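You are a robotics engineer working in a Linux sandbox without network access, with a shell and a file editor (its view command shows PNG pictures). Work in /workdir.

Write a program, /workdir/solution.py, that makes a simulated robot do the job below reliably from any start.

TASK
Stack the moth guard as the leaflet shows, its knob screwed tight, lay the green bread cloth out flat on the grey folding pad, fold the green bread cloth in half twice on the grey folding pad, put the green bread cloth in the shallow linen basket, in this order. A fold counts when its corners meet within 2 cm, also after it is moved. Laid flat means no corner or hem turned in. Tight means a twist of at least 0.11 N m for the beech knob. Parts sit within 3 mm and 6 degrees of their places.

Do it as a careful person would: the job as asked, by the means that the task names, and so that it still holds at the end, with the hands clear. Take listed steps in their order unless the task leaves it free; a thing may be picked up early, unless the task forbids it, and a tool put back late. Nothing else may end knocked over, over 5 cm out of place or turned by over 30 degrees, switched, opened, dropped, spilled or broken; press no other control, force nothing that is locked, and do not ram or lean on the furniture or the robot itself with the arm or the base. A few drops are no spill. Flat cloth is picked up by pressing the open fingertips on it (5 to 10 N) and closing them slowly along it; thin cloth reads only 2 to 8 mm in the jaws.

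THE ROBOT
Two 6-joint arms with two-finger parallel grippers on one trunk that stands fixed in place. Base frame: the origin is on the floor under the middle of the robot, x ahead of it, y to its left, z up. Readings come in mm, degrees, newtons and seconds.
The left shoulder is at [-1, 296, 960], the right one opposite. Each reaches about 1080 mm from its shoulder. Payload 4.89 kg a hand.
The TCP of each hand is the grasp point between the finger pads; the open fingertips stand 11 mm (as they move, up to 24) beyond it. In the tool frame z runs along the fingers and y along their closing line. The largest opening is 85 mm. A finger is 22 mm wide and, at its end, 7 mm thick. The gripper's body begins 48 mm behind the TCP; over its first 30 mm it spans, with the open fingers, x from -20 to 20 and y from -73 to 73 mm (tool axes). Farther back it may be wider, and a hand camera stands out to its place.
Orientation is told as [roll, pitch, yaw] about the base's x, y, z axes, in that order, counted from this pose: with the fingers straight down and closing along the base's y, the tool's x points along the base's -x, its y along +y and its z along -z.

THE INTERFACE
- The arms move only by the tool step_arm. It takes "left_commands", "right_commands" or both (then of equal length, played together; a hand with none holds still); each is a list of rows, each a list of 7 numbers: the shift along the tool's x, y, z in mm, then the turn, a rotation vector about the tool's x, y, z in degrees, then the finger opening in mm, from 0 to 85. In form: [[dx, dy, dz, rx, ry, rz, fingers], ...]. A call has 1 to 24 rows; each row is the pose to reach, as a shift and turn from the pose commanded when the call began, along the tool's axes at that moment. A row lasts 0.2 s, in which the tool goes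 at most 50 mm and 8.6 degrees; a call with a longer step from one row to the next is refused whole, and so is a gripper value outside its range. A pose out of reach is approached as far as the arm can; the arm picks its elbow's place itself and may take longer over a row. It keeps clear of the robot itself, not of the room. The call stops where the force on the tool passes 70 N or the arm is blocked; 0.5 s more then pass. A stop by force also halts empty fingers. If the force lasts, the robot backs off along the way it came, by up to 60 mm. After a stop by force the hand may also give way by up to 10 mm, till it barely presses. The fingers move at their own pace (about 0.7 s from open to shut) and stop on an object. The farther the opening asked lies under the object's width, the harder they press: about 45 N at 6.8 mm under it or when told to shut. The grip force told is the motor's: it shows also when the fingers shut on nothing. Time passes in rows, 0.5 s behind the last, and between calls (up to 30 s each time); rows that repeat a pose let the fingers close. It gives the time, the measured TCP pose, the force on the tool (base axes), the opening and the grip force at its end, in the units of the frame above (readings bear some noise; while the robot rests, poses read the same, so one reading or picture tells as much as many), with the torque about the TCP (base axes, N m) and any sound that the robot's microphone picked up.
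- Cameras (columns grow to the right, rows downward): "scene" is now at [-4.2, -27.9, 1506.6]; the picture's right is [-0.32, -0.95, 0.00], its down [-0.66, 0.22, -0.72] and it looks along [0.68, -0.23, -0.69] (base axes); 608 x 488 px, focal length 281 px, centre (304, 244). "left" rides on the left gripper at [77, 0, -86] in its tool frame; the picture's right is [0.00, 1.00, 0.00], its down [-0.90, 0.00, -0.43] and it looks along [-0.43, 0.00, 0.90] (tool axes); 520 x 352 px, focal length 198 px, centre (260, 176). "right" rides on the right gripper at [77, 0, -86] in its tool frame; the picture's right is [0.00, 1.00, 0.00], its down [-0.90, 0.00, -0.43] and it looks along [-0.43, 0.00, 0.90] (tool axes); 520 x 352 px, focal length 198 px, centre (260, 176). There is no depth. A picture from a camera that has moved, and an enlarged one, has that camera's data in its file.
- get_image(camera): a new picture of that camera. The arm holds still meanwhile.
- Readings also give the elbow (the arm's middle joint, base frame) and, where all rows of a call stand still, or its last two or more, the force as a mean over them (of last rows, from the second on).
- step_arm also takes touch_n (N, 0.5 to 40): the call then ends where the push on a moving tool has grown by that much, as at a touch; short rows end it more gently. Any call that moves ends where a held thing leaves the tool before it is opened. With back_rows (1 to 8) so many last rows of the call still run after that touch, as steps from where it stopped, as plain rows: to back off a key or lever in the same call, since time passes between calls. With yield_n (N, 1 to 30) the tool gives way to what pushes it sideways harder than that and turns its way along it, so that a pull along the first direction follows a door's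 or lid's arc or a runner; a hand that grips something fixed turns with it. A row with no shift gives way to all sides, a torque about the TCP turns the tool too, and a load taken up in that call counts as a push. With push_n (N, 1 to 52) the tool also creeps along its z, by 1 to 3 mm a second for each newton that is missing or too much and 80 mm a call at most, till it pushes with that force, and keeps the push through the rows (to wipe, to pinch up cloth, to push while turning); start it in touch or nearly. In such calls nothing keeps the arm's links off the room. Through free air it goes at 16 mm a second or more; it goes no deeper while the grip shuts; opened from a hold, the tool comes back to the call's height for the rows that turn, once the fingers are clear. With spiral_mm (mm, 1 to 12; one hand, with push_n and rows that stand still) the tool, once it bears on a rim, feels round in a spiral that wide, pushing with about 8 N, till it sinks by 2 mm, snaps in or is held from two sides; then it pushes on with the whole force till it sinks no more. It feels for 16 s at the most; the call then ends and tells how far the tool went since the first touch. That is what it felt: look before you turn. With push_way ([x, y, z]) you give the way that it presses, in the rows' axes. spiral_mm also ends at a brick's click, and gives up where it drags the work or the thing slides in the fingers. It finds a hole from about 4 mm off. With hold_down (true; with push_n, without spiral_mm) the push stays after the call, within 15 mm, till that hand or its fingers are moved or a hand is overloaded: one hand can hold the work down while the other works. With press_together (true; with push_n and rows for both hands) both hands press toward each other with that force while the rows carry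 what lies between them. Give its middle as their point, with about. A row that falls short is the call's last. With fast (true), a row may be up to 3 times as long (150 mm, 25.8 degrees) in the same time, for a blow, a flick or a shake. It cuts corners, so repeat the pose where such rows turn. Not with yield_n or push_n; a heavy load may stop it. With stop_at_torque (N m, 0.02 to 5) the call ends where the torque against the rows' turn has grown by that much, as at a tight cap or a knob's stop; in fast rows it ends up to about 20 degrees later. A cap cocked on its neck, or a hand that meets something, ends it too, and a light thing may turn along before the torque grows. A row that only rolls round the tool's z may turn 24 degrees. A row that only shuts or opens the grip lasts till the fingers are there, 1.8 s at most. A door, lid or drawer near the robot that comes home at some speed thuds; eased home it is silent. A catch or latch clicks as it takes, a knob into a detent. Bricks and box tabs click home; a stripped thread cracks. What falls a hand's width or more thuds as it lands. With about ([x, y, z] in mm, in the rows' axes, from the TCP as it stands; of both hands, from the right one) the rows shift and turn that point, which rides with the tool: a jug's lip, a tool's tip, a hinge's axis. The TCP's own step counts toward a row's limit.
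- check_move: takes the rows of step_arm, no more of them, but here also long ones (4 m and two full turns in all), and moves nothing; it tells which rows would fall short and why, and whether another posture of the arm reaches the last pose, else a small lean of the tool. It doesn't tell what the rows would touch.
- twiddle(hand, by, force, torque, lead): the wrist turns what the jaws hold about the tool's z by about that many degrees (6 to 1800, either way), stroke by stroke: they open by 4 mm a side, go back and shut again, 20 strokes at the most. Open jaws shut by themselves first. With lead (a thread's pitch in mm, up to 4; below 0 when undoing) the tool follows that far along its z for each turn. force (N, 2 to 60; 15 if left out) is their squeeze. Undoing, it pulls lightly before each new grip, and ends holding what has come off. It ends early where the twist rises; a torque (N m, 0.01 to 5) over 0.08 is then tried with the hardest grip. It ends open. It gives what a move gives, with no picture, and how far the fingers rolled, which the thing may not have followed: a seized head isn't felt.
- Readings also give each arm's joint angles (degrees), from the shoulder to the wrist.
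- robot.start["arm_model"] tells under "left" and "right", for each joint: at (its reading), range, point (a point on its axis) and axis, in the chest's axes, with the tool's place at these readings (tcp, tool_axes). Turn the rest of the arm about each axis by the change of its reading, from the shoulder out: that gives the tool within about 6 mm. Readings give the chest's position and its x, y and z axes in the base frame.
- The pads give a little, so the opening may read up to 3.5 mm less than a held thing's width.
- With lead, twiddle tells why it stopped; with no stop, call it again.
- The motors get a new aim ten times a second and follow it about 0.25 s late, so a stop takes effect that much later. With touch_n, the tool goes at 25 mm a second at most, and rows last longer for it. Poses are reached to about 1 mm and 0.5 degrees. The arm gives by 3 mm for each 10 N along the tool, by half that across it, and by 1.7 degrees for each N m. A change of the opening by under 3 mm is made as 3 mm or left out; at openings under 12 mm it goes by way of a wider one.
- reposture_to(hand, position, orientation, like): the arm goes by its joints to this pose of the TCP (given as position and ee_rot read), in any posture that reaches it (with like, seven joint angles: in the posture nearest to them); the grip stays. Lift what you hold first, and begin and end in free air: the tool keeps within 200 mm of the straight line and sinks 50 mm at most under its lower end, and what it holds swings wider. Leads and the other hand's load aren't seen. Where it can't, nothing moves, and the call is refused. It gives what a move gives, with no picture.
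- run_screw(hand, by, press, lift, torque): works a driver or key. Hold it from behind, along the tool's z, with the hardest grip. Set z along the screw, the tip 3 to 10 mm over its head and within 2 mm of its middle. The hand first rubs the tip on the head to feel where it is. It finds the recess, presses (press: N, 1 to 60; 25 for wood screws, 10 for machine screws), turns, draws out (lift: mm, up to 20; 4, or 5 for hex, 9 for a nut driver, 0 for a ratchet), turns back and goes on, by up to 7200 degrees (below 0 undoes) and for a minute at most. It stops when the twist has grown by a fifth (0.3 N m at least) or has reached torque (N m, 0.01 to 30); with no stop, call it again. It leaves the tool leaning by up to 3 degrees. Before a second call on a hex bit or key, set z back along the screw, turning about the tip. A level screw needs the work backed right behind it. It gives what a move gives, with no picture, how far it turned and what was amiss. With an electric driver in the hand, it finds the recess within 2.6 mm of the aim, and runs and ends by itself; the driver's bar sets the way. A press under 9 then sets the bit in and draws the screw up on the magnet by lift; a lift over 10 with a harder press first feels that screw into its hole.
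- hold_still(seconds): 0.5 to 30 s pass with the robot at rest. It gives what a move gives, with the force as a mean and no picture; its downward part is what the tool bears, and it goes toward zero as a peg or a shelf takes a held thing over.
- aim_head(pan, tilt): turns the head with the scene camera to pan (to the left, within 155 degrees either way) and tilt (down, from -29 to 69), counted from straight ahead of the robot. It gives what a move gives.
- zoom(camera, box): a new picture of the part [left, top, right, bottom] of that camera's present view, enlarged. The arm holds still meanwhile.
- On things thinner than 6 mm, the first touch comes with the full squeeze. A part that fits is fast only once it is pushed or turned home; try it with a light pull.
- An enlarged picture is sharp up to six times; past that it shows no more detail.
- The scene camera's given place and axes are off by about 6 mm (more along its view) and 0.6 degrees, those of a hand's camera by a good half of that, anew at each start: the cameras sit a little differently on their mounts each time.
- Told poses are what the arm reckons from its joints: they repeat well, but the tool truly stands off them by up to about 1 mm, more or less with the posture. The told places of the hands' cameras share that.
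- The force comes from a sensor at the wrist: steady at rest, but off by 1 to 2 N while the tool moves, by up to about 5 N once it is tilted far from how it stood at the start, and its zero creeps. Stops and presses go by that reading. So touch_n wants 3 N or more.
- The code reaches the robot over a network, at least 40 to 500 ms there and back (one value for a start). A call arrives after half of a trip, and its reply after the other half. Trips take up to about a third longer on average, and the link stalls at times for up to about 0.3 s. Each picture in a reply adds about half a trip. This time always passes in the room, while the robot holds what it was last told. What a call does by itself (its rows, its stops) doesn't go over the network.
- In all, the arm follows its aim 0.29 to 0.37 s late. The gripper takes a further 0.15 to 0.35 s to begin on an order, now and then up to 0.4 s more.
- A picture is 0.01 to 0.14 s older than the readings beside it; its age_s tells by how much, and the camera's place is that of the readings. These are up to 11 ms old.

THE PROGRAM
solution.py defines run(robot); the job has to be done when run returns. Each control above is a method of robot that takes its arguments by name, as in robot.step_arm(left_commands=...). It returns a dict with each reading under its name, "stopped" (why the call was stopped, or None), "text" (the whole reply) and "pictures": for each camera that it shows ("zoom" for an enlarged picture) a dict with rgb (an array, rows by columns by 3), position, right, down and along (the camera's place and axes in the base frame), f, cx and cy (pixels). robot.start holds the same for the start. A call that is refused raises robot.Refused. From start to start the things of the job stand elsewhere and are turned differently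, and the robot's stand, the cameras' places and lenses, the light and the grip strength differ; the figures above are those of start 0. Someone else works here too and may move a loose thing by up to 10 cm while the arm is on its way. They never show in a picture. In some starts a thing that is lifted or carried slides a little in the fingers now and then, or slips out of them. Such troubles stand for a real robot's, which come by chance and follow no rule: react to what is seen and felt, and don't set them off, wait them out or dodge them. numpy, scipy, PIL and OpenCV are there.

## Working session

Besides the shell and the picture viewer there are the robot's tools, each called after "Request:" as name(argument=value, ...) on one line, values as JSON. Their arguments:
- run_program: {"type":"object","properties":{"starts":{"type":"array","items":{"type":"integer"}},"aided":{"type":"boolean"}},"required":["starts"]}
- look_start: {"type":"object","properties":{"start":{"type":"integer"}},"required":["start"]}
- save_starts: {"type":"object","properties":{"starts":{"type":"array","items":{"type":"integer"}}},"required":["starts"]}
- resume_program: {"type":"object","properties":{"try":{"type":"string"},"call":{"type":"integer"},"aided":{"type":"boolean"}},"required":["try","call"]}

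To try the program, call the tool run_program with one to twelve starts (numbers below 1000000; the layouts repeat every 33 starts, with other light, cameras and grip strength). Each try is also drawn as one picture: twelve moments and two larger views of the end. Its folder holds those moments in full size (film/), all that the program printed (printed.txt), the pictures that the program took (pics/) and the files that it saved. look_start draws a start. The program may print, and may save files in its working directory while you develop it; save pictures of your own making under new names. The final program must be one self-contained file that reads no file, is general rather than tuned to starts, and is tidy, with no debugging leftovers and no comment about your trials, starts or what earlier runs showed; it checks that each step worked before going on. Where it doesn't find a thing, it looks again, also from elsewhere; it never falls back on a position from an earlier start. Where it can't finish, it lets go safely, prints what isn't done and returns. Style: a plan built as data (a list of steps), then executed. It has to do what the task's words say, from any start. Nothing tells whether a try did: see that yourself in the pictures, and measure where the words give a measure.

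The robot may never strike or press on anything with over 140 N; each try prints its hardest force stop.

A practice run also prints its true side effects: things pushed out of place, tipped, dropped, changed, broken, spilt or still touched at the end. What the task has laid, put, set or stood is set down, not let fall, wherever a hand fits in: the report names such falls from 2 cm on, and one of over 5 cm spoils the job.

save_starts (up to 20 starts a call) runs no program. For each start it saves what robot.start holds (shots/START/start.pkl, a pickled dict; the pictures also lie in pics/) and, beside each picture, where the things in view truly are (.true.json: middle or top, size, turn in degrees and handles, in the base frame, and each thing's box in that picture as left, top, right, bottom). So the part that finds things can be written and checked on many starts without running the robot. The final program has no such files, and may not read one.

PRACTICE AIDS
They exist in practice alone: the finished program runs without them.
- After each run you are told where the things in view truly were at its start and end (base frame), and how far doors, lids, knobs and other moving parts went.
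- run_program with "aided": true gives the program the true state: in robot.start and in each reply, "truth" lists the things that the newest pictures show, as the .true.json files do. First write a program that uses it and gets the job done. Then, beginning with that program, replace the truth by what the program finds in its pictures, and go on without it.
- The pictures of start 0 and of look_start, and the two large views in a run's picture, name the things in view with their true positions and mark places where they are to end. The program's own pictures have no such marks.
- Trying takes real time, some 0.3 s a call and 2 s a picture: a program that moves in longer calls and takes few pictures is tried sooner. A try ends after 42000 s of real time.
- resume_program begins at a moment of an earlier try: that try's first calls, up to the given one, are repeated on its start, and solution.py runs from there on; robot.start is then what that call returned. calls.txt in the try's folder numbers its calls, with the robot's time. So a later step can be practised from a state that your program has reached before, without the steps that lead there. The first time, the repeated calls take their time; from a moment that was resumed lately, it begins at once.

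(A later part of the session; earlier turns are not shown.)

```bash
cd /workdir && ls runs/063_start957/pics | tail -30; cat tools/ls.py; cat tools/mont.py; tail -30 runs/063_start957/calls.txt | cut -c1-160
```

```text
203_zoom.json
203_zoom.png
205_zoom.json
205_zoom.png
206_zoom.json
206_zoom.png
213_zoom.json
213_zoom.png
215_zoom.json
215_zoom.png
219_zoom.json
219_zoom.png
221_zoom.json
221_zoom.png
224_zoom.json
224_zoom.png
226_zoom.json
226_zoom.png
230_zoom.json
230_zoom.png
232_zoom.json
232_zoom.png
235_zoom.json
235_zoom.png
238_zoom.json
238_zoom.png
241_zoom.json
241_zoom.png
243_zoom.json
243_zoom.png
import glob,json,sys
d,lo,hi=sys.argv[1],int(sys.argv[2]),int(sys.argv[3])
d='runs/'+d.replace('_','_start')
for f in sorted(glob.glob(d+'/pics/*.json'),key=lambda f:int(f.split('/')[-1].split('_')[0])):
    n=int(f.split('/')[-1].split('_')[0])
    if lo<=n<=hi:
        j=json.load(open(f)); print(n,*[round(v) for v in j['position']],end='|')
import sys,glob,cv2,numpy as np,os
# mont.py cols width files...
cols=int(sys.argv[1]); w=int(sys.argv[2]); fs=sys.argv[3:]
ims=[]
h=int(w*0.8)
for f in fs:
    im=cv2.imread(f); s=min(w/im.shape[1],h/im.shape[0]); im=cv2.resize(im,None,fx=s,fy=s,interpolation=cv2.INTER_AREA)
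    o=np.zeros((h,w,3),np.uint8); o[:im.shape[0],:im.shape[1]]=im[:h,:w]
    t=os.path.basename(f)[:-4]
    cv2.putText(o,t,(3,14),0,0.45,(0,0,0),3); cv2.putText(o,t,(3,14),0,0.45,(0,255,255),1)
    ims.append(o)
while len(ims)%cols: ims.append(ims[0]*0)
cv2.imwrite('/workdir/view/a.png',np.vstack([np.hstack(ims[i:i+cols]) for i in range(0,len(ims),cols)]))
176 347.0 s step_arm
177 347.1 s zoom
178 350.5 s step_arm
179 350.6 s zoom
180 356.1 s step_arm
181 361.2 s step_arm
182 361.3 s zoom
183 364.6 s step_arm
184 364.7 s zoom
185 370.4 s step_arm
186 375.5 s step_arm
187 375.6 s zoom
188 379.1 s step_arm
189 379.2 s zoom
190 384.5 s step_arm
191 389.6 s step_arm
192 389.7 s zoom
193 393.0 s step_arm
194 393.1 s zoom
195 398.8 s step_arm
196 403.8 s step_arm
197 403.9 s zoom
198 407.2 s step_arm
199 407.3 s zoom
200 413.0 s step_arm
201 418.0 s step_arm
202 418.1 s zoom
203 421.5 s step_arm
204 421.6 s zoom
205 427.2 s step_arm
```

```bash
cd /workdir && rm -f view/a.png && python3 tools/mont.py 2 640 runs/063_start957/pics/{213,215,241,243}_zoom.png; cat src/c_see.py
```

```text
# ---------------------------------------------------------------- seeing

PAD_EDGE_BIAS = np.array([-0.3, 0.0, -1.4])


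def log_colours(rgb, blur=0.7):
    """Brightness, green over red and green over blue, all as logarithms."""
    logs = np.log(cv2.GaussianBlur(rgb.astype(np.float32), (0, 0), blur) + 6)
    return logs.mean(-1), logs[..., 1] - logs[..., 0], logs[..., 1] - logs[..., 2]


def disc(radius):
    return cv2.getStructuringElement(cv2.MORPH_ELLIPSE, (2 * int(radius) + 1,) * 2)


def opened(mask, radius):
    return cv2.morphologyEx(mask.astype(np.uint8), cv2.MORPH_OPEN, disc(radius)) > 0


def closed(mask, radius):
    return cv2.morphologyEx(mask.astype(np.uint8), cv2.MORPH_CLOSE, disc(radius)) > 0


def largest(mask):
    labels, count = ndimage.label(mask)
    return labels == 1 + np.argmax(np.bincount(labels.ravel())[1:]) if count else mask


def sample(image, pixels):
    return ndimage.map_coordinates(image, [pixels[..., 1], pixels[..., 0]], order=1, mode="nearest")


def left_of(v):
    return np.stack([-v[..., 1], v[..., 0]], -1)


def blurred(image, sigma):
    return cv2.GaussianBlur(np.asarray(image, np.float32), (0, 0), sigma)


def slopes(image, sigma):
    """The steps of an image along its columns and rows, scaled so that an edge gives its height."""
    down, across = np.gradient(blurred(image, sigma))
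    return 2.5 * sigma * across, 2.5 * sigma * down


def tint(rgb, name):
    """How strongly each pixel has a colour."""
    light, over_red, over_blue = log_colours(rgb)
    return {"red": -over_red + 0.6 * np.minimum(over_blue, 0), "purple": -over_blue - 0.4 * np.maximum(over_red, 0),
            "yellow": over_blue - over_red / 2, "brown": over_blue / 2 - over_red, "grey": 2 * over_red - over_blue - light,
            "green": np.minimum(over_red + 0.45 * over_blue, 2 * over_blue + 0.45 * over_red + 0.1),
            "slate": -np.log(blurred(rgb.max(-1), 0.7) + 6)}[name]


class Plan:
    """One or several pictures redrawn on a level plane; columns run along x, rows along y."""

    def __init__(self, pictures, centre, half, cell=1.0):
        self.origin, self.z, self.cell = np.array(centre[:2], float) - half, centre[2], cell
        steps = np.arange(0, 2 * half + cell / 2, cell)
        self.xy = np.stack(np.meshgrid(steps, steps), -1) + self.origin
        colours, weights = [], []
        for picture in pictures if isinstance(pictures, list) else [pictures]:
            pixels = picture.pixel(np.dstack([self.xy, np.full(self.xy.shape[:2], self.z)])).astype(np.float32)
            coarse = 0.4 * cell * picture.f / norm(picture.position - centre)
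            rgb = cv2.GaussianBlur(picture.rgb, (0, 0), coarse) if coarse > 0.6 else picture.rgb
            depth = cv2.distanceTransform(np.pad(picture.free, 1).astype(np.uint8), cv2.DIST_L2, 3)[1:-1, 1:-1]
            colours.append(cv2.remap(rgb, pixels, None, cv2.INTER_CUBIC, borderMode=cv2.BORDER_REPLICATE))
            weights.append(cv2.remap(depth, pixels, None, cv2.INTER_NEAREST)[..., None].astype(float) ** 8 + 1e-3)
        self.rgb = np.rint(sum(c * w for c, w in zip(colours, weights)) / sum(weights)).astype(np.uint8)
        self.seen = sum(weights)[..., 0] > 0.1

    def point(self, row, column):
        return np.array([*(self.origin + self.cell * np.array([column, row])), self.z])


def table_height(pictures, centre, heights):
    """The height of the level plane on which the pictures agree best."""
    scores = []
    for z in heights:
        plans = [Plan(picture, at_height(centre, z), 480, 5.0) for picture in pictures]
        edges = []
        for plan in plans:
            steps = np.dstack([s for channel in log_colours(plan.rgb) for s in slopes(channel, 1.5)])
            inside = ndimage.binary_erosion(plan.seen, iterations=4)[..., None]
            edges.append(inside * steps / (np.linalg.norm(steps, axis=-1, keepdims=True) + 0.15))
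        scores.append(sum((a * b).sum() for k, a in enumerate(edges) for b in edges[:k]))
    return float(heights[np.argmax(scores)])


class Square(Frame):
    """A square on the table that has more of a colour than what is round it. Its far side may count less."""

    def __init__(self, picture, near, within, sides, colour, far=1.0):
        plan = Plan(picture, near, within + 0.72 * sides[1], 3.0)
        image, size = tint(plan.rgb, colour), len(plan.rgb)
        inside = ndimage.binary_erosion(plan.seen, iterations=3).astype(np.float32)
        allowed = np.linalg.norm(plan.xy - near[:2], axis=-1) < within
        self.score = -1.0
        for yaw in np.arange(-45, 45, 1.0):
            spin = cv2.getRotationMatrix2D(((size - 1) / 2,) * 2, yaw, 1)
            dx, dy = slopes(cv2.warpAffine(image, spin, (size, size), borderMode=cv2.BORDER_REPLICATE), 1.0)
            weight = cv2.warpAffine(inside, spin, (size, size)) / (np.hypot(dx, dy) + 0.15)
            for half in range(int(sides[0] / 6), int(sides[1] / 6) + 1):
                ends, flanks = cv2.blur(dx * weight, (1, 2 * half + 1)), cv2.blur(dy * weight, (2 * half + 1, 1))
                score = (np.roll(ends, half, 1) - far * np.roll(ends, -half, 1)
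                         + np.roll(flanks, half, 0) - np.roll(flanks, -half, 0)) * allowed / (3 + far)
                row, column = np.unravel_index(np.argmax(score), score.shape)
                if score[row, column] > self.score:
                    self.score, self.yaw, self.half = float(score[row, column]), yaw, 3.0 * half
                    self.centre = plan.point(*(cv2.invertAffineTransform(spin) @ [column, row, 1])[::-1])
        super().__init__(self.centre, self.yaw)


def edge_field(plan):
    """The directions of all edges as complex numbers of twice their angle, whichever side is the brighter."""
    steps = [dx + 1j * dy for dx, dy in (slopes(channel, 1.1) for channel in log_colours(plan.rgb))]
    return sum(s * s for s in steps) / (sum(np.abs(s) ** 2 for s in steps) + 0.07 ** 2)


def agreement(plan, field, kernel):
    field = field * ndimage.binary_erosion(plan.seen, iterations=2)
    return sum(cv2.filter2D(part(field).astype(np.float32), -1, part(kernel).astype(np.float32))
               for part in (np.real, np.imag))


def round_things(picture, near, within, cell, radii, colour):
    """Circles on a level plane as (score, centre, radius), the plainest first; any edge counts without a colour."""
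    plan = Plan(picture, near, within + radii[1] + 4 * cell, cell)
    if colour:
        dx, dy = slopes(tint(plan.rgb, colour), 1.3)
        field, order = -(dx + 1j * dy) / (np.hypot(dx, dy) + 0.1), 1
    else:
        field, order = edge_field(plan), 2
    sizes, scores = np.arange(radii[0], radii[1] + 0.01, 0.7 * cell), []
    for radius in sizes / cell:
        span = np.arange(-int(radius) - 2, int(radius) + 3)
        offset = span + 1j * span[:, None]
        rim = np.maximum(0, 1 - np.abs(np.abs(offset) - radius))
        scores.append(agreement(plan, field, rim / rim.sum() * np.exp(1j * order * np.angle(offset))))
    best, which = np.max(scores, 0), np.argmax(scores, 0)
    peaks = (best == ndimage.maximum_filter(best, int(2.4 * radii[0] / cell) | 1)) & (best > 0.2)
    found = []
    for row, column in np.argwhere(peaks & (np.linalg.norm(plan.xy - near[:2], axis=-1) < within)):
        fine = [(a - c) / (2 * (a - 2 * b + c) - 1e-9)
                for a, b, c in (best[row - 1:row + 2, column], best[row, column - 1:column + 2])]
        found.append((float(best[row, column]), plan.point(row + fine[0], column + fine[1]), sizes[which[row, column]]))
    return sorted(found, key=lambda circle: -circle[0])


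def turned_thing(picture, near, profile, tipped):
    """Fits the outline of a turned piece with a profile of (height, radius) that stands upright or, less likely, lies
    tipped by an angle; gives the score, its middle and its axis."""
    plan, sight = Plan(picture, near, 42, 0.5), (near - picture.position) / (near - picture.position)[2]
    field, fits = edge_field(plan), []
    upright = [(np.eye(3), size) for size in np.arange(0.97, 1.16, 0.03)]
    for lie, size in upright + [(turn(heading(way), tipped), 1.03) for way in range(0, 360, 8)]:
        axis, spokes = lie @ UP, np.array([lie @ heading(way) for way in range(0, 360, 12)])
        rims = size * np.array([height * axis + radius * spokes for height, radius in profile])
        rims = np.rint((rims - rims[..., 2:] * sight)[..., :2] / plan.cell).astype(np.int32) + 48
        shape = np.zeros((97, 97), np.uint8)
        for pair in zip(rims, rims[1:]):
            cv2.fillConvexPoly(shape, cv2.convexHull(np.vstack(pair)), 1)
        if axis @ sight > 0.6:
            cv2.fillConvexPoly(shape, cv2.convexHull(rims[-1]), 2)
        dx, dy = slopes(shape, 1.0)
        score = agreement(plan, field, (dx + 1j * dy) ** 2 / (dx ** 2 + dy ** 2).sum()) + 0.1 * axis[2]
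        fits.append((float(score.max()), plan.point(*np.unravel_index(np.argmax(score), score.shape)), axis))
    return max(fits, key=lambda fit: fit[0])


def camera_offset(views):
    """How far a hand's camera sits off its told place, in tool axes, from the edges of the dark finger pads."""
    edges = []
    for picture, (p, axes), width in views:
        light, tip = log_colours(picture.rgb)[0], finger_length(width)
        marks = []
        for side in (1, -1):
            y = side * width / 2
            marks += [((x, y, tip), (0, -side, 0)) for x in np.linspace(-10, 10, 12)]
            marks += [((-11, y, tip - back), (0, -side, 0)) for back in np.linspace(2, 22, 12)]
            marks += [((11, y + side * out, tip), (0, 0, 1.3)) for out in np.linspace(0.5, 5, 10)]
        points, outward = np.array(marks).transpose(1, 0, 2)
        edges.append((picture, light, axes, p + points @ axes.T, outward @ axes.T))
    best = np.zeros(3)
    for span, count in ((14.0, 29), (1.5, 16)):
        steps = np.linspace(-span, span, count)
        offsets = best + np.stack(np.meshgrid(steps, steps, steps), -1).reshape(-1, 3)
        score = 0
        for picture, light, axes, points, outward in edges:
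            moved = points - (offsets @ axes.T)[:, None]
            outside, inside = (np.exp(sample(light, picture.pixel(moved + s * outward))) for s in (0.5, -0.5))
            score = score + np.tanh((outside - inside) / 70).reshape(len(offsets), 2, -1).mean(2)
        best = offsets[np.argmax(score.min(1) + score.mean(1))]
    return best + PAD_EDGE_BIAS


def upright_rod(pictures, near, heights, radius):
    """Where a thin upright rod stands, from its two edges in pictures from different sides; and how plain it is."""
    steps = np.arange(-14, 14, 0.2)
    places = np.stack(np.meshgrid(steps, steps), -1) + near[:2]
    across, scores = np.arange(-26, 26, 0.1), []
    for picture in pictures:
        sight = near[:2] - picture.position[:2]
        side = np.r_[left_of(unit(sight)), 0]
        pixels = picture.pixel(at_height(near, 0) + across[:, None] * side + np.linspace(*heights, 40)[:, None, None] * UP)
        step = np.linalg.norm([slopes(sample(c, pixels), 2.5)[0] for c in log_colours(picture.rgb)], axis=0)
        edge = (step / (step + 0.2)).mean(0)
        reach = places - picture.position[:2]
        scale = norm(sight) / (reach @ unit(sight))
        edges = [np.interp((reach @ side[:2] + s * radius) * scale, across, edge) for s in (1, -1)]
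        beyond = [np.interp((reach @ side[:2] + s * (radius + 1.3)) * scale, across, edge) for s in (1, -1)]
        scores.append(0.6 * np.min(edges, 0) + 0.4 * np.mean(edges, 0) - 0.6 * np.max(beyond, 0))
    best = np.unravel_index(np.argmax(np.sum(scores, 0)), places.shape[:2])
    return at_height(places[best], near[2]), min(score[best] for score in scores)


def rod_stub(pictures, near):
    """Where the rod stands out of a cedar ring, as the spot that is red in none of the pictures; and how plain it is."""
    plans = [Plan(picture, near, 14, 0.2) for picture in pictures]
    reds = [tint(plan.rgb, "red") for plan in plans]
    grey = np.min([np.clip(np.percentile(red, 60) - red - 0.12, 0, 0.2) for red in reds], 0)
    spot = (blurred(grey, 9) - blurred(grey, 30)) * (np.linalg.norm(plans[0].xy - near[:2], axis=-1) < 12)
    return plans[0].point(*np.unravel_index(np.argmax(spot), spot.shape)), spot.max() / 0.2
```

View /workdir/view/a.png

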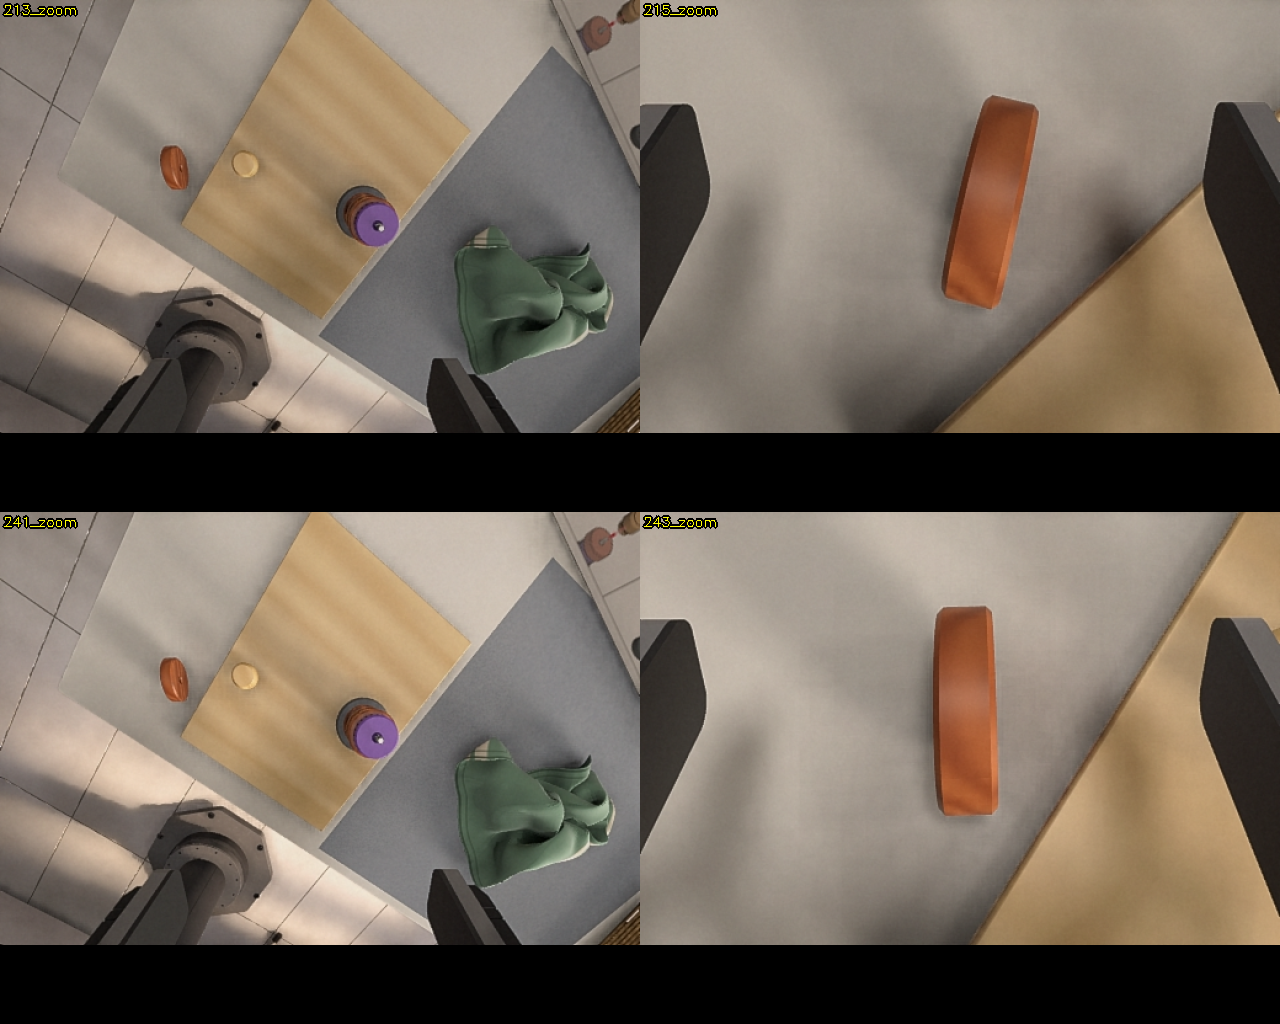

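```bash
cd /workdir && cat tools/clean4.py; cat src/d_outline.py; cat exp/tips.py; cat tools/tips.py; cat exp/cloth.py
```

```text
import sys,re; sys.path.insert(0,'tools')
from lib import *
g=load('a_base.py','c_see.py','d_outline.py','b_room.py','e_guard.py','f_cloth.py','g_fold.py'); globals().update(g)
# clean4.py run:z ... : finds sweeps in a clean run, prints quads, shows the 4-layer ones
ims=[]
for a in sys.argv[1:]:
    r,z=a.split(':'); d='runs/'+r.replace('_','_start'); z=float(z)
    J={int(f.split('/')[-1].split('_')[0]):f for f in glob.glob(d+'/pics/*zoom.json')}; P={n:json.load(open(f)) for n,f in J.items()}
    F=Folder.__new__(Folder); F.side=358.; F.sizes={}; last=0
    for n in sorted(P):
        if n+2 in P and norm(np.subtract(P[n]['position'],P[n+2]['position']))<9 and abs(P[n]['position'][2]-z-450)<15:
            ps=[pic(g,J[k][:-5]+'.png') for k in (n,n+2)]; yaw=bearing(P[n+2]['right'])-90
            o=Outline(ps,at_height(ps[0].position+95*heading(yaw),ps[1].position[2]-448.5))
            if not 28000<o.area<70000: last=0; continue
            q=Quad(o,yaw)
            if o.area>58000 and q.ragged<14:
                if last!=2: w,l=sorted(q.sides.reshape(2,2).mean(0)); F.sizes[4]=w+2,l/2-2; print(r,n,'two',q.sides.round(),q.blunt.round())
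                last=2
            elif o.area<38000 and last==2:
                last=4; print(r,n,'four',q.sides.round(),np.round(F.sizes[4]),q.blunt.round(),q.hemmed,'rg%.0f est %.1f'%(q.ragged,F.misfit(q,4)))
                pl=Plan(ps[0],q.middle,115,0.55); ims.append(label(np.ascontiguousarray(pl.rgb.transpose(1,0,2)[::-1,::-1]),f'{r[-3:]}:{n} {F.misfit(q,4):.0f}'))
tile(ims,4)


# ---------------------------------------------------------------- seeing the cloth

class Corner:
    """A true corner of the cloth with the hems that leave it, anticlockwise (+1) and clockwise (-1)."""

    def __init__(self, tip, hems):
        self.tip, self.hems = tip, hems
        self.way = {s: unit(h[min(len(h) - 1, 22)] - tip) for s, h in hems.items()}
        self.inward = unit(self.way[1] + self.way[-1])
        self.length = {s: 2.0 * (len(h) - 1) for s, h in hems.items()}


class Outline:
    """The cloth from above: its rim every 2 mm, which parts of that are hem, and its true corners."""

    def __init__(self, picture, centre):
        plan = self.plan = Plan(picture, centre, 340)
        light, over_red, over_blue = log_colours(plan.rgb)
        green = over_red + 0.45 * over_blue
        middle = plan.seen & (np.abs(plan.xy - centre[:2]).max(-1) < 215)
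        plain = np.percentile(green[plan.seen], 35)
        tinted = green[middle & (green > plain + 0.14)]
        full = np.median(tinted) if tinted.size > 500 else plain + 0.3
        self.green = (green - plain) / (full - plain)
        self.light = light
        core = opened(self.green > 0.7, 4) & plan.seen
        yellow = over_red < (np.median(over_red[core]) - 0.35 if core.any() else 0)
        dyed = opened((self.green > 0.45) & ~yellow & plan.seen, 1)
        dyed = ndimage.binary_propagation(core, mask=closed(dyed, 9)) & dyed
        self.mask = ndimage.binary_fill_holes(largest(closed(dyed, 13)))
        self.area = float(self.mask.sum())
        self.corners = []
        if self.area < 3000:
            return
        self.whole = not (ndimage.binary_dilation(self.mask, iterations=3) & ~plan.seen).any()
        self.middle = plan.xy[self.mask].mean(0)
        self.stripes = self.mask & opened(self.green < 0.4, 2)
        self.rim = self._trace()
        self.hem = self._hem_contrast()
        self.corners = self._find_corners()

    def _trace(self):
        found, _ = cv2.findContours(self.mask.astype(np.uint8), cv2.RETR_EXTERNAL, cv2.CHAIN_APPROX_NONE)
        rim = found[0][:, 0].astype(float)
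        if cv2.contourArea(found[0], True) < 0:
            rim = rim[::-1]
        rim = ndimage.gaussian_filter1d(rim, 1.5, axis=0, mode="wrap")
        loop = np.vstack([rim, rim[:1]])
        run = np.r_[0, np.cumsum(np.linalg.norm(np.diff(loop, axis=0), axis=1))]
        marks = np.linspace(0, run[-1], int(run[-1] / 2), endpoint=False)
        return np.stack([np.interp(marks, run, loop[:, k]) for k in (0, 1)], -1) + self.plan.origin

    def _hem_contrast(self):
        """How plainly the stitched line of a hem runs beside each point of the rim."""
        smooth = ndimage.gaussian_filter1d(self.rim, 2.0, axis=0, mode="wrap")
        ahead = np.roll(smooth, -2, 0) - np.roll(smooth, 2, 0)
        inward = left_of(ahead) / np.maximum(np.linalg.norm(ahead, axis=1, keepdims=True), 1e-6)
        depths = np.arange(2.0, 18.1, 0.5)
        strip = sample(self.light, smooth[:, None] + inward[:, None] * depths[:, None] - self.plan.origin)
        line = np.minimum(strip[:, :-14], strip[:, 14:]) - strip[:, 7:-7]
        line = ndimage.median_filter(ndimage.maximum_filter1d(line, 3, axis=1), (9, 1), mode="wrap")
        return line.max(1)

    def _find_corners(self):
        rim, count = self.rim, len(self.rim)
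        ahead, behind = np.roll(rim, -12, 0) - np.roll(rim, -2, 0), np.roll(rim, 2, 0) - np.roll(rim, 12, 0)
        bend = np.degrees(np.arctan2((left_of(behind) * ahead).sum(1), (behind * ahead).sum(1)))
        jut = np.linalg.norm(rim - (np.roll(rim, 6, 0) + np.roll(rim, -6, 0)) / 2, axis=1) * np.sign(bend)
        peaks = np.flatnonzero((jut == ndimage.maximum_filter1d(jut, 15, mode="wrap")) & (bend > 58) & (bend < 122))
        kinks = (np.abs(bend) > 33) & (np.abs(jut) == ndimage.maximum_filter1d(np.abs(jut), 9, mode="wrap"))
        hemmed = self.hem > 0.035
        lost = ~ndimage.minimum_filter1d(ndimage.maximum_filter1d(hemmed, 13, mode="wrap"), 13, mode="wrap")
        corners = []
        for peak in peaks:
            hems = {}
            for sense in (1, -1):
                order = (peak + sense * np.arange(min(count - 1, 190))) % count
                stops = np.flatnonzero((kinks | lost)[order[8:]])
                end = 8 + stops[0] if len(stops) else len(order) - 1
                near = np.flatnonzero(kinks[order[end:end + 8]])
                end += near[0] if len(near) else 0
                if end >= 16 and hemmed[order[7:16]].mean() > 0.6:
                    hems[sense] = rim[order[:end + 1]]
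            if len(hems) == 2:
                corner = Corner(rim[peak], hems)
                spot = np.linalg.norm(self.plan.xy - corner.tip - 52 * corner.inward, axis=-1) < 36
                if self.stripes[spot].mean() > 0.06:
                    corners.append(corner)
        return corners


class Quad:
    """Four straight sides fitted to an outline. Seen toward a bearing, its corners are listed anticlockwise
    from the near left one, and its sides from the near one."""

    def __init__(self, outline, toward):
        rim = outline.rim
        yaw = toward + wrap(cv2.minAreaRect(rim.astype(np.float32))[2] - toward, 90)
        normals = np.array([heading(yaw + turned)[:2] for turned in (180, 270, 0, 90)])
        offsets = (rim @ normals.T).max(0)
        for _ in range(6):
            apart = rim @ normals.T - offsets
            owner = np.argmax(apart, 1)
            for k in range(4):
                weights = (owner == k) / (1 + (apart[:, k] / 4) ** 2) + 1e-9
                across = np.linalg.eigh(np.cov(rim.T, aweights=weights, bias=True))[1][:, 0]
                normals[k] = across * np.sign(across @ normals[k])
                offsets[k] = np.average(rim, 0, weights) @ normals[k]
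        self.corners = np.array([at_height(np.linalg.lstsq(normals[[k - 1, k]], offsets[[k - 1, k]], rcond=None)[0],
                                           outline.plan.z) for k in range(4)])
        self.sides = np.linalg.norm(np.roll(self.corners, -1, 0) - self.corners, axis=1)
        self.middle = self.corners.mean(0)
        self.yaw = bearing(self.corners[0] - self.corners[1]) - 90
        self.skew = abs(norm(self.corners[0] - self.corners[2]) - norm(self.corners[1] - self.corners[3]))
        self.tips = np.array([at_height(self._tip(rim, corner[:2]), outline.plan.z) for corner in self.corners])
        self.blunt = np.array([np.linalg.norm(rim - tip[:2], axis=1).min() for tip in self.tips])
        self.ragged = np.abs((rim @ normals.T - offsets).max(1)).max()
        self.hems = [((outline.hem > 0.035) & (owner == k)).sum() / (1 + (owner == k).sum()) for k in range(4)]
        self.hemmed = np.argmax(self.hems + np.roll(self.hems, 1))

    @staticmethod
    def _tip(rim, corner):
        """Where the stretches of the rim on both sides of a corner would meet."""
        nearest = np.argmin(np.linalg.norm(rim - corner, axis=1))
        runs = [rim[(nearest + sense * np.arange(9, 32)) % len(rim)] for sense in (1, -1)]
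        normals = [np.linalg.eigh(np.cov(run.T))[1][:, 0] for run in runs]
        return corner + np.linalg.lstsq(normals, [n @ (run.mean(0) - corner) for n, run in zip(normals, runs)], 0.2)[0]


def cloth_edge(picture, start, end, outward, within):
    """How far outward of a line on the table the cloth's edge runs."""
    offsets = np.arange(-within, within, 0.5)
    pixels = picture.pixel(np.linspace(start, end, 25)[:, None] + offsets[:, None] * outward)
    seen = sample(np.pad(picture.free, 1).astype(float), pixels + 1) > 0.99
    green = np.where(seen, sample(tint(picture.rgb, "green"), pixels), np.nan)[:, seen.any(0)]
    if green.shape[1] > 20:
        green = np.nanpercentile(green, 65, axis=0)
        dyed = ndimage.binary_opening(green > np.percentile(green, 93) - 0.17, iterations=3)
        if dyed.any() and not dyed[-8:].any():
            return offsets[seen.any(0)][dyed].max()
    raise Miss("the edge of the cloth is not where it should be")


def near_corner(picture, guess, yaw, side):
    """Where the cloth's near corner on a side lies, seen toward a bearing."""
    ahead, outward = heading(yaw), side * heading(yaw + 90)
    for first, last, within in ((20, 70, 45), (6, 30, 16)):
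        guess = guess + outward * cloth_edge(picture, guess + first * ahead, guess + last * ahead, outward, within)
        guess = guess - ahead * cloth_edge(picture, guess - 5 * outward, guess - 0.8 * last * outward, -ahead, within)
    return guess


def silhouette(picture):
    """The pixels that show the hanging cloth."""
    green, over_red = tint(picture.rgb, "green"), log_colours(picture.rgb)[1]
    plain, full = np.percentile(green[picture.free], (50, 96))
    dyed = (green > plain + max(0.11, 0.42 * (full - plain))) & (over_red > np.median(over_red[picture.free]) + 0.04)
    dyed = opened(dyed & picture.free, 1)
    linked = cv2.dilate(dyed.astype(np.uint8), disc(12))
    return closed(dyed & ndimage.binary_propagation(opened(closed(dyed, 3), 12), mask=linked), 11)


def lowest_tip(pictures, grip, floor):
    """The lowest tip of the cloth that hangs under a grip, or None. One of the pictures may miss it edge-on."""
    gaps = [cv2.distanceTransform((~np.pad(silhouette(p), 200)).astype(np.uint8), cv2.DIST_L2, 5) / p.f for p in pictures]
    away = unit(at_height(grip - pictures[-1].position, 0))
    low, high = at_height(grip - 130, floor), grip + [130, 130, -70]
    for cell in (4.0, 1.0):
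        points = np.stack(np.meshgrid(*(np.arange(a, b, cell) for a, b in zip(low, high))), -1).reshape(-1, 3)
        apart = np.sort([sample(gap, picture.pixel(points) + 200) * np.linalg.norm(points - picture.position, axis=1)
                         for picture, gap in zip(pictures, gaps)], axis=0)
        astray = np.maximum(0, apart[1] - cell) + np.maximum(0, apart[2] - 28)
        behind = (points - grip) @ away
        best = np.argmin(points[:, 2] + 0.15 * behind + 1.5 * np.maximum(0, behind - 50) + 0.7 * apart.sum(0) + 3 * astray)
        low, high = points[best] - 14, points[best] + 14
    return points[best] if astray[best] < 10 else None


def sheet_length(picture, left, right):
    """How far a cloth hangs down from two grips, or None if it does not hang open under both."""
    across, down = np.meshgrid(np.arange(-220, 221, 4.0), np.arange(0, 430, 4.0))
    points = (left + right) / 2 + across[..., None] * unit(right - left) - down[..., None] * UP
    green = sample(blurred(tint(picture.rgb, "green"), 1.5), picture.pixel(points))
    plain, full = np.median(green[down > 370]), np.percentile(green[(np.abs(across) < 90) & (np.abs(down - 70) < 35)], 60)
    cloth = largest(closed(opened(green > plain + max(0.1, (full - plain) / 2), 1), 6))
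    columns = [np.abs(across - 95 * side) < 28 for side in (1, -1)]
    if min(cloth[column & (np.abs(down - 215) < 35)].mean() for column in columns) > 0.3:
        return np.clip(max(down[cloth & column].max() for column in columns), 270, 350)
    return None
def corner_spread(picture, corner):
    """How far apart the tips of the layers lie that show round a corner of the folded cloth."""
    plan = Plan(picture, corner, 34, 0.25)
    green = blurred(tint(plan.rgb, "green"), 1.5)
    plain, full = np.percentile(green[plan.seen], (15, 92))
    cloth = ndimage.binary_fill_holes(largest(closed(opened(plan.seen & (green > (plain + full) / 2), 1), 3)))
    rim = max(cv2.findContours(cloth.astype(np.uint8), cv2.RETR_EXTERNAL, cv2.CHAIN_APPROX_NONE)[0], key=len)[:, 0]
    share = sample(blurred(cloth.astype(np.float32), 7), rim)
    light = log_colours(plan.rgb)[0]
    foreign = np.pad(~plan.seen | ~cloth & (light > np.median(light[plan.seen & ~cloth]) + 0.2), 1, constant_values=True)
    clear = sample(ndimage.distance_transform_edt(~foreign), rim + 1) > 12
    tips = rim[clear & (share < 0.37) & (share == ndimage.minimum_filter1d(share, 21, mode="wrap"))]
    DBG[:] = plan, rim, tips, share
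    return 0.25 * max((norm(a - b) for a in tips for b in tips), default=0)
DBG=[]
import sys,re; sys.path.insert(0,'tools')
from lib import *
g=load('a_base.py','c_see.py','d_outline.py','../exp/tips.py'); globals().update(g)
ims=[]
for a in sys.argv[1:]:
  for d in sorted(glob.glob(f'runs/{a}_*')):
    for l in open(d+'/log.txt'):
        if 'CLOSE1' in l:
            p=pic(g,f"{d}/p{int(l.split('|')[1]):03d}_rz.png"); c=np.array([t for t in p.meta['truth'] if 'own_corners' in t][0]['own_corners'])
            e=corner_spread(p,at_height(c.mean(0),c[:,2].min()+2)); plan,rim,tips,share=g['DBG']; im=plan.rgb.copy()
            for q in rim[::4]: cv2.circle(im,tuple(map(int,q)),0,(255,0,0),-1)
            for q in tips: cv2.circle(im,tuple(map(int,q)),6,(255,255,0),1)
            t=np.linalg.norm(c[:,None]-c,axis=-1).max(); ims.append(label(im,f'{d[-3:]} {e:.0f} true {t:.0f}'))
tile(ims,5)
_LIMIT=3000
_c2=Body.call
def _timed(self,name,**k):
    if _time.time()-_T0>_LIMIT: raise RuntimeError('time')
    return _c2(self,name,**k)
Body.call=_timed
_dbl=Folder.double
def _double(self,quad,length,y,layers,lead):
    _dbl(self,quad,length,y,layers,lead)
    if layers==2:
        b=self.body; c=np.mean(truth(b,'green bread cloth')[0]['own_corners'],0); yy=self.edge.local(c)[1]
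        b.look('right',c,36); say('.CLOSE1')
        p,ax=b.aim['right']; b.go('right',*self.lip('right',self.edge.at(-25,yy-10,8),30)); b.look('right',c,36); say('.CLOSE2'); b.go('right',p,ax)
Folder.double=_double
Folder.TOLERANCE={2:22,4:26}
def _run(robot):
    room=Room(Body(robot)); plan=make_plan(room); execute(plan[:2],room.body)
    c=room.pad.at(-70,275); room.posts['guard']=[(*c[:2],room.z+25,40),(*c[:2],room.z+175,35)]
    try: say('LEFT',[s.goal[:12] for s in execute(plan[11:],room.body)][:1])
    except RuntimeError: say('TIME')
```

```bash
cd /workdir && sed -n 1,190p src/f_cloth.py
```

```text
# ---------------------------------------------------------------- the cloth

class Cloth:
    """Handles the cloth. Hands are placed by their tips; a hand's yaw is the way in which the cloth leaves it."""

    TIP = 20.0
    OVERHANG = 16.0
    GAP = 3.5
    INSET = 14.0

    def __init__(self, room):
        self.room, self.body = room, room.body
        self.side = 358.0
        self.splay = {"left": 45, "right": 45}
        self.lean = {"left": 48, "right": 48}
        self.leans = {}
        self.edge = None
        self.idle = 0.0

    def tip(self, hand):
        p, axes = self.body.aim[hand]
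        return p + self.TIP * axes[:, 2]

    def span(self):
        return norm(self.tip("left") - self.tip("right"))

    def holds(self, hand):
        return self.body.opening[hand] == 0 and self.body.width(hand) > 1.0

    def check_hold(self, *hands):
        if not all(map(self.holds, hands)):
            raise Miss("the cloth has slipped from the jaws")

    def stance(self, hand, tip, yaw, opening=30):
        """The least leaning pose that brings a hand's tip to a place, and how easy it is."""
        radial, options = bearing(tip - self.body.reach[hand].base), []
        for lean in range(0, 73, 4):
            for aside in (0, 20, -20, 40) if lean else (0,):
                axes = tool_axes(yaw, lean, radial + aside)
                pose = tip - self.TIP * axes[:, 2], axes
                options.append((pose, self.room.ease(hand, [pose], opening)))
                if options[-1][1] > 6:
                    return options[-1]
        return max(options, key=lambda option: option[1])

    def carry(self, *stops, **options):
        """Moves through stops that map hands to (tip, yaw)."""
        ways = {hand: [(*self.stance(hand, *stop[hand])[0], None) for stop in stops] for hand in stops[0]}
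        return self.body.travel(ways, **options)

    def abreast(self, middle, span, yaw):
        """A stop with both hands side by side, facing a bearing."""
        return {hand: (middle + side * span / 2 * heading(yaw + 90), yaw - side * self.splay[hand])
                for hand, side in SIDES.items()}

    def lip(self, hand, place, opening=0, yaw=None, lean=None):
        """The row that puts the lower fingertip at a place, with one finger above the other and the camera outward."""
        yaw = self.edge.yaw if yaw is None else yaw
        axes = tool_axes(yaw - 90 * SIDES[hand], self.lean[hand] if lean is None else lean, yaw)
        return place + axes @ [0, SIDES[hand] * opening / 2, -finger_length(opening)], axes, opening

    def feel_edge(self):
        """Finds the table's near edge with both hands, and how far they can lean there."""
        room, body, pad, points = self.room, self.body, self.room.pad, []
        for hand, side in SIDES.items():
            def row(x, z):
                return self.lip(hand, pad.at(x, 140 * side, z), 60, pad.yaw, 42)
            for x in -pad.half - np.array([38, 70, 100]):
                room.hop(hand, *row(x, 12))
                if not body.go(hand, *row(x, -10), touch_n=4, pace=4)["stopped"]:
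                    break
            if not body.go(hand, *row(x + 48, -10), touch_n=3, pace=2)["stopped"]:
                raise Miss("the table's edge is not beside the pad")
            points.append(at_height(pad.at(0, 140 * side) + body.pose(hand)[0] - row(0, 0)[0], room.z))
            body.go(hand, body.aim[hand][0] - 15 * pad.x)
        self.edge = Frame(np.mean(points, 0), bearing(points[0] - points[1]) - 90)
        room.park(*HANDS)
        if abs(self.edge.yaw - pad.yaw) > 2.5:
            raise Miss("the table's edge does not run along the pad")
        self.leans = {hand: [(y, self.free_lean(hand, side * y)) for y in (80 + 50 * side, 190)]
                      for hand, side in SIDES.items()}

    def free_lean(self, hand, y):
        """How far a hand can lean at a place along the table's edge before its arm meets the robot."""
        for lean in (48, 45, 42, 39, 36):
            way = [self.lip(hand, self.edge.at(x, y, z), opening, lean=lean)
                   for x, z, opening in ((-44, 250, 0), (-44, 10, 0), (-38, -26, 70))]
            if self.body.reaches(hand, self.room.over(hand, *way[0]) + way):
                return lean
        return 32

    def overview(self):
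        """The cloth's outline; it is looked for on the pad first and then to both sides."""
        room = self.room
        for y in (0, -330, 200):
            outline = Outline(room.sweep(room.pad.at(0, y)), room.pad.at(0, y, 2))
            if outline.area > 8000:
                return outline
        raise Miss("the cloth is not in sight")

    def setting(self, hand, place, yaw, opening, shift=0.0):
        """The least leaning pose that sets the fingertips on the table and can slide them, and how easy it is."""
        options = []
        for lean in sorted(range(-40, 41, 8), key=abs):
            axes = tool_axes(yaw, lean)
            p = at_height(place, self.room.z) - axes @ [11 * np.sign(lean), 0, finger_length(opening)]
            options.append(((p, axes), min(4, self.room.ease(hand, [(p, axes), (p + shift, axes)], opening))))
        return max(options, key=lambda option: option[1])

    def hover(self, places, opening, shift=0.0):
        """Brings open fingertips over the cloth; places maps hands to (place, yaw)."""
        poses = {hand: self.setting(hand, *places[hand], opening, shift)[0] for hand in places}
        self.body.travel({hand: self.room.over(hand, p + 24 * UP, axes, opening) for hand, (p, axes) in poses.items()})

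    def press(self, *hands):
        """Sets the hovering fingertips on the cloth, noting first what the force sensors read in free air."""
        self.idle = max(-3.0, *(self.body.force(hand)[2] for hand in hands))
        for hand in hands:
            if not self.body.go(hand, self.body.aim[hand][0] - 40 * UP, touch_n=4, pace=4)["stopped"]:
                raise Miss("the fingers have missed the table")

    def glide(self, hands, pivot, *stops):
        """Slides and turns the cloth under the fingertips, so that a point of it passes stops (place, angle);
        then lifts them."""
        body, track = self.body, [(np.zeros(3), 0.0)]
        for place, angle in stops:
            shift, turned = track[-1]
            track += [(shift + min(1, 1.6 * t) * (at_height(place - pivot, 0) - shift), turned + t * (angle - turned))
                      for t in np.linspace(0, 1, 2 + int(abs(angle - turned) / 7.5))[1:]]
        ways = {h: [(pivot + shift + turn(UP, angle) @ (body.aim[h][0] - pivot), turn(UP, angle) @ body.aim[h][1], None)
                    for shift, angle in track[1:]] for h in hands}
        body.travel(ways, pace=14, push_n=4 + self.idle, push_way=(-UP @ body.aim[hands[-1]][1]).tolist())
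        with suppress(Slip):
            body.travel({h: [(body.aim[h][0] + 40 * UP, None, None)] for h in hands})

    def swivel(self, middle, angle, place, rest):
        """Turns the cloth about its middle at a place, and slides it on to where it is to rest."""
        self.hover({"right": (middle, self.edge.yaw - 90 * round(angle / 240))}, 85)
        self.press("right")
        self.glide(["right"], middle, (place, angle), (rest, angle))

    def sight_end(self, hands, left, right):
        """Where the cloth's two near corners lie. One that is hidden is taken to be as far off as the other."""
        pictures, yaw, errors = [self.body.look(h) for h in hands], bearing(left - right) - 90, []
        for picture, corner, side in ((pictures[0], left, 1), (pictures[-1], right, -1)):
            with suppress(Miss):
                errors.append(near_corner(picture, corner, yaw, side) - corner)
        return (left + errors[0], right + errors[-1]) if errors else (left, right)

    def offer(self, left, right, y, overhang=OVERHANG):
        """Slides the end between two corners out over the table's edge; gives the width of that end."""
        end, width = Frame((left + right) / 2, bearing(left - right) - 90), norm(left - right)
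        wide = width > 0.75 * self.side
        across = {h: side * (width / 2 - 52) for h, side in SIDES.items()} if wide else {"right": 0}
        self.hover({h: (end.at(58, a), end.yaw) for h, a in across.items()}, 60 if wide else 85)
        left, right = self.sight_end(across, left, right)
        self.press(*across)
        self.glide(list(across), (left + right) / 2, (self.edge.at(-overhang, y), self.edge.yaw + 90 - bearing(left - right)))
        return norm(left - right)

    def clamp(self, across, wiping, overhang=OVERHANG):
        """Scoops the overhang up with the lower fingers and shuts the jaws on it; across maps hands to places.
        Wiping hands first run outward along the hem with their jaws ajar, which opens a corner that is bent."""
        room, body, edge, gap = self.room, self.body, self.edge, self.GAP
        self.lean.update({h: int(np.interp(SIDES[h] * y, *zip(*self.leans[h]))) for h, y in across.items()})

        def row(hand, x, z, opening, inward=24):
            if opening > 20:
                opening = min(85, opening * 48 / self.lean[hand])
            return self.lip(hand, edge.at(-x, across[hand] - SIDES[hand] * inward * (hand in wiping), z), opening)
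        under = [(overhang + 16, -22, 70), (overhang, -30, 70), (gap, -30, 70)]
        body.travel({h: room.over(h, *row(h, overhang + 16, 25, 70), height=110) + [row(h, *stop) for stop in under]
                     for h in across})
        rise = [(gap, -23, 62), (gap + 2, -18, 56), (gap + 4, -14, 50), (gap + 4, -8, 42), (gap + 1, -2, 34),
                (gap, 2, 26), (2, 3, 17)]
        wipe = (24, 24, 24, 19, 14, 9, 4)
        with suppress(Slip):
            body.travel({h: [row(h, *stop) for stop in rise] + [row(h, 1, 3, 9 * (h in wiping), inward) for inward in wipe]
                         for h in across})
        body.travel({h: [row(h, 1, 3, 9 * (h in wiping), 0), row(h, 1, 3, 0, 0)] for h in across}, pace=5)
        self.check_hold(*across)
        self.splay = {h: 90 for h in HANDS}

    def release(self, *hands):
        body = self.body
        body.travel({h: [(None, None, 56), (body.aim[h][0] + 70 * UP - 30 * body.aim[h][1][:, 2], None, None)]
                     for h in hands}, pace=20)
```

```bash
cd /workdir && rm -f view/a.png && python3 tools/clean4.py 063_950:748 063_952:750 063_953:745 063_954:743 063_958:744 063_955:733 063_948:743 063_956:731 2>&1 | tail -40
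```

```text
063_950 518 two [371. 181. 365. 183.] [6. 5. 3. 1.]
063_950 555 four [183. 186. 187. 186.] [184. 182.] [7. 3. 3. 2.] 1 rg4 est 10.4
063_952 441 two [367. 185. 371. 184.] [5. 8. 5. 3.]
063_952 480 four [188. 188. 188. 181.] [187. 182.] [5. 6. 2. 1.] 1 rg4 est 12.7
063_953 400 two [369. 183. 369. 184.] [12.  9.  4.  2.]
063_953 439 four [189. 188. 185. 188.] [186. 183.] [2. 9. 4. 3.] 1 rg4 est 15.7
063_953 479 two [ 53. 321. 473. 309.] [ 3.  1. 22.  9.]
063_953 703 two [359. 183. 361. 183.] [5. 3. 1. 3.]
063_953 751 two [375. 185. 370. 184.] [13. 15.  3.  1.]
063_953 790 four [188. 189. 187. 186.] [186. 184.] [ 2. 15.  2.  3.] 1 rg5 est 24.0
063_953 1516 two [367. 185. 375. 184.] [ 3. 15.  4.  5.]
063_953 1555 four [188. 182. 188. 189.] [187. 183.] [3. 3. 8. 4.] 1 rg4 est 10.8
063_954 517 two [366. 184. 368. 183.] [2. 2. 5. 4.]
063_954 554 four [184. 188. 189. 181.] [186. 182.] [5. 2. 4. 2.] 1 rg4 est 14.7
063_954 649 two [365. 184. 370. 179.] [4. 7. 6. 1.]
063_954 688 four [186. 186. 186. 187.] [183. 182.] [3. 5. 5. 2.] 1 rg3 est 12.2
063_958 507 two [366. 184. 371. 185.] [ 5. 11.  4.  1.]
063_958 546 four [189. 190. 185. 186.] [186. 182.] [4. 8. 3. 2.] 1 rg4 est 15.7
063_958 1350 two [367. 182. 366. 184.] [4. 1. 5. 1.]
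063_958 1388 four [182. 192. 187. 189.] [185. 181.] [ 5. 12.  2.  3.] 1 rg8 est 22.7
063_958 1518 two [366. 183. 368. 185.] [4. 8. 6. 2.]
063_958 1556 four [184. 186. 184. 185.] [186. 182.] [5. 3. 6. 4.] 1 rg3 est 9.3
063_955 414 two [359. 182. 375. 176.] [2. 7. 4. 1.]
063_955 454 four [188. 183. 187. 181.] [181. 182.] [5. 3. 4. 2.] 1 rg4 est 14.5
063_948 401 two [370. 182. 368. 179.] [1. 6. 3. 3.]
063_948 440 four [182. 186. 188. 184.] [183. 183.] [3. 3. 4. 3.] 1 rg3 est 12.5
063_956 521 two [368. 184. 367. 185.] [6. 7. 1. 4.]
063_956 561 four [183. 185. 185. 187.] [186. 182.] [6. 5. 5. 4.] 1 rg3 est 12.5
```

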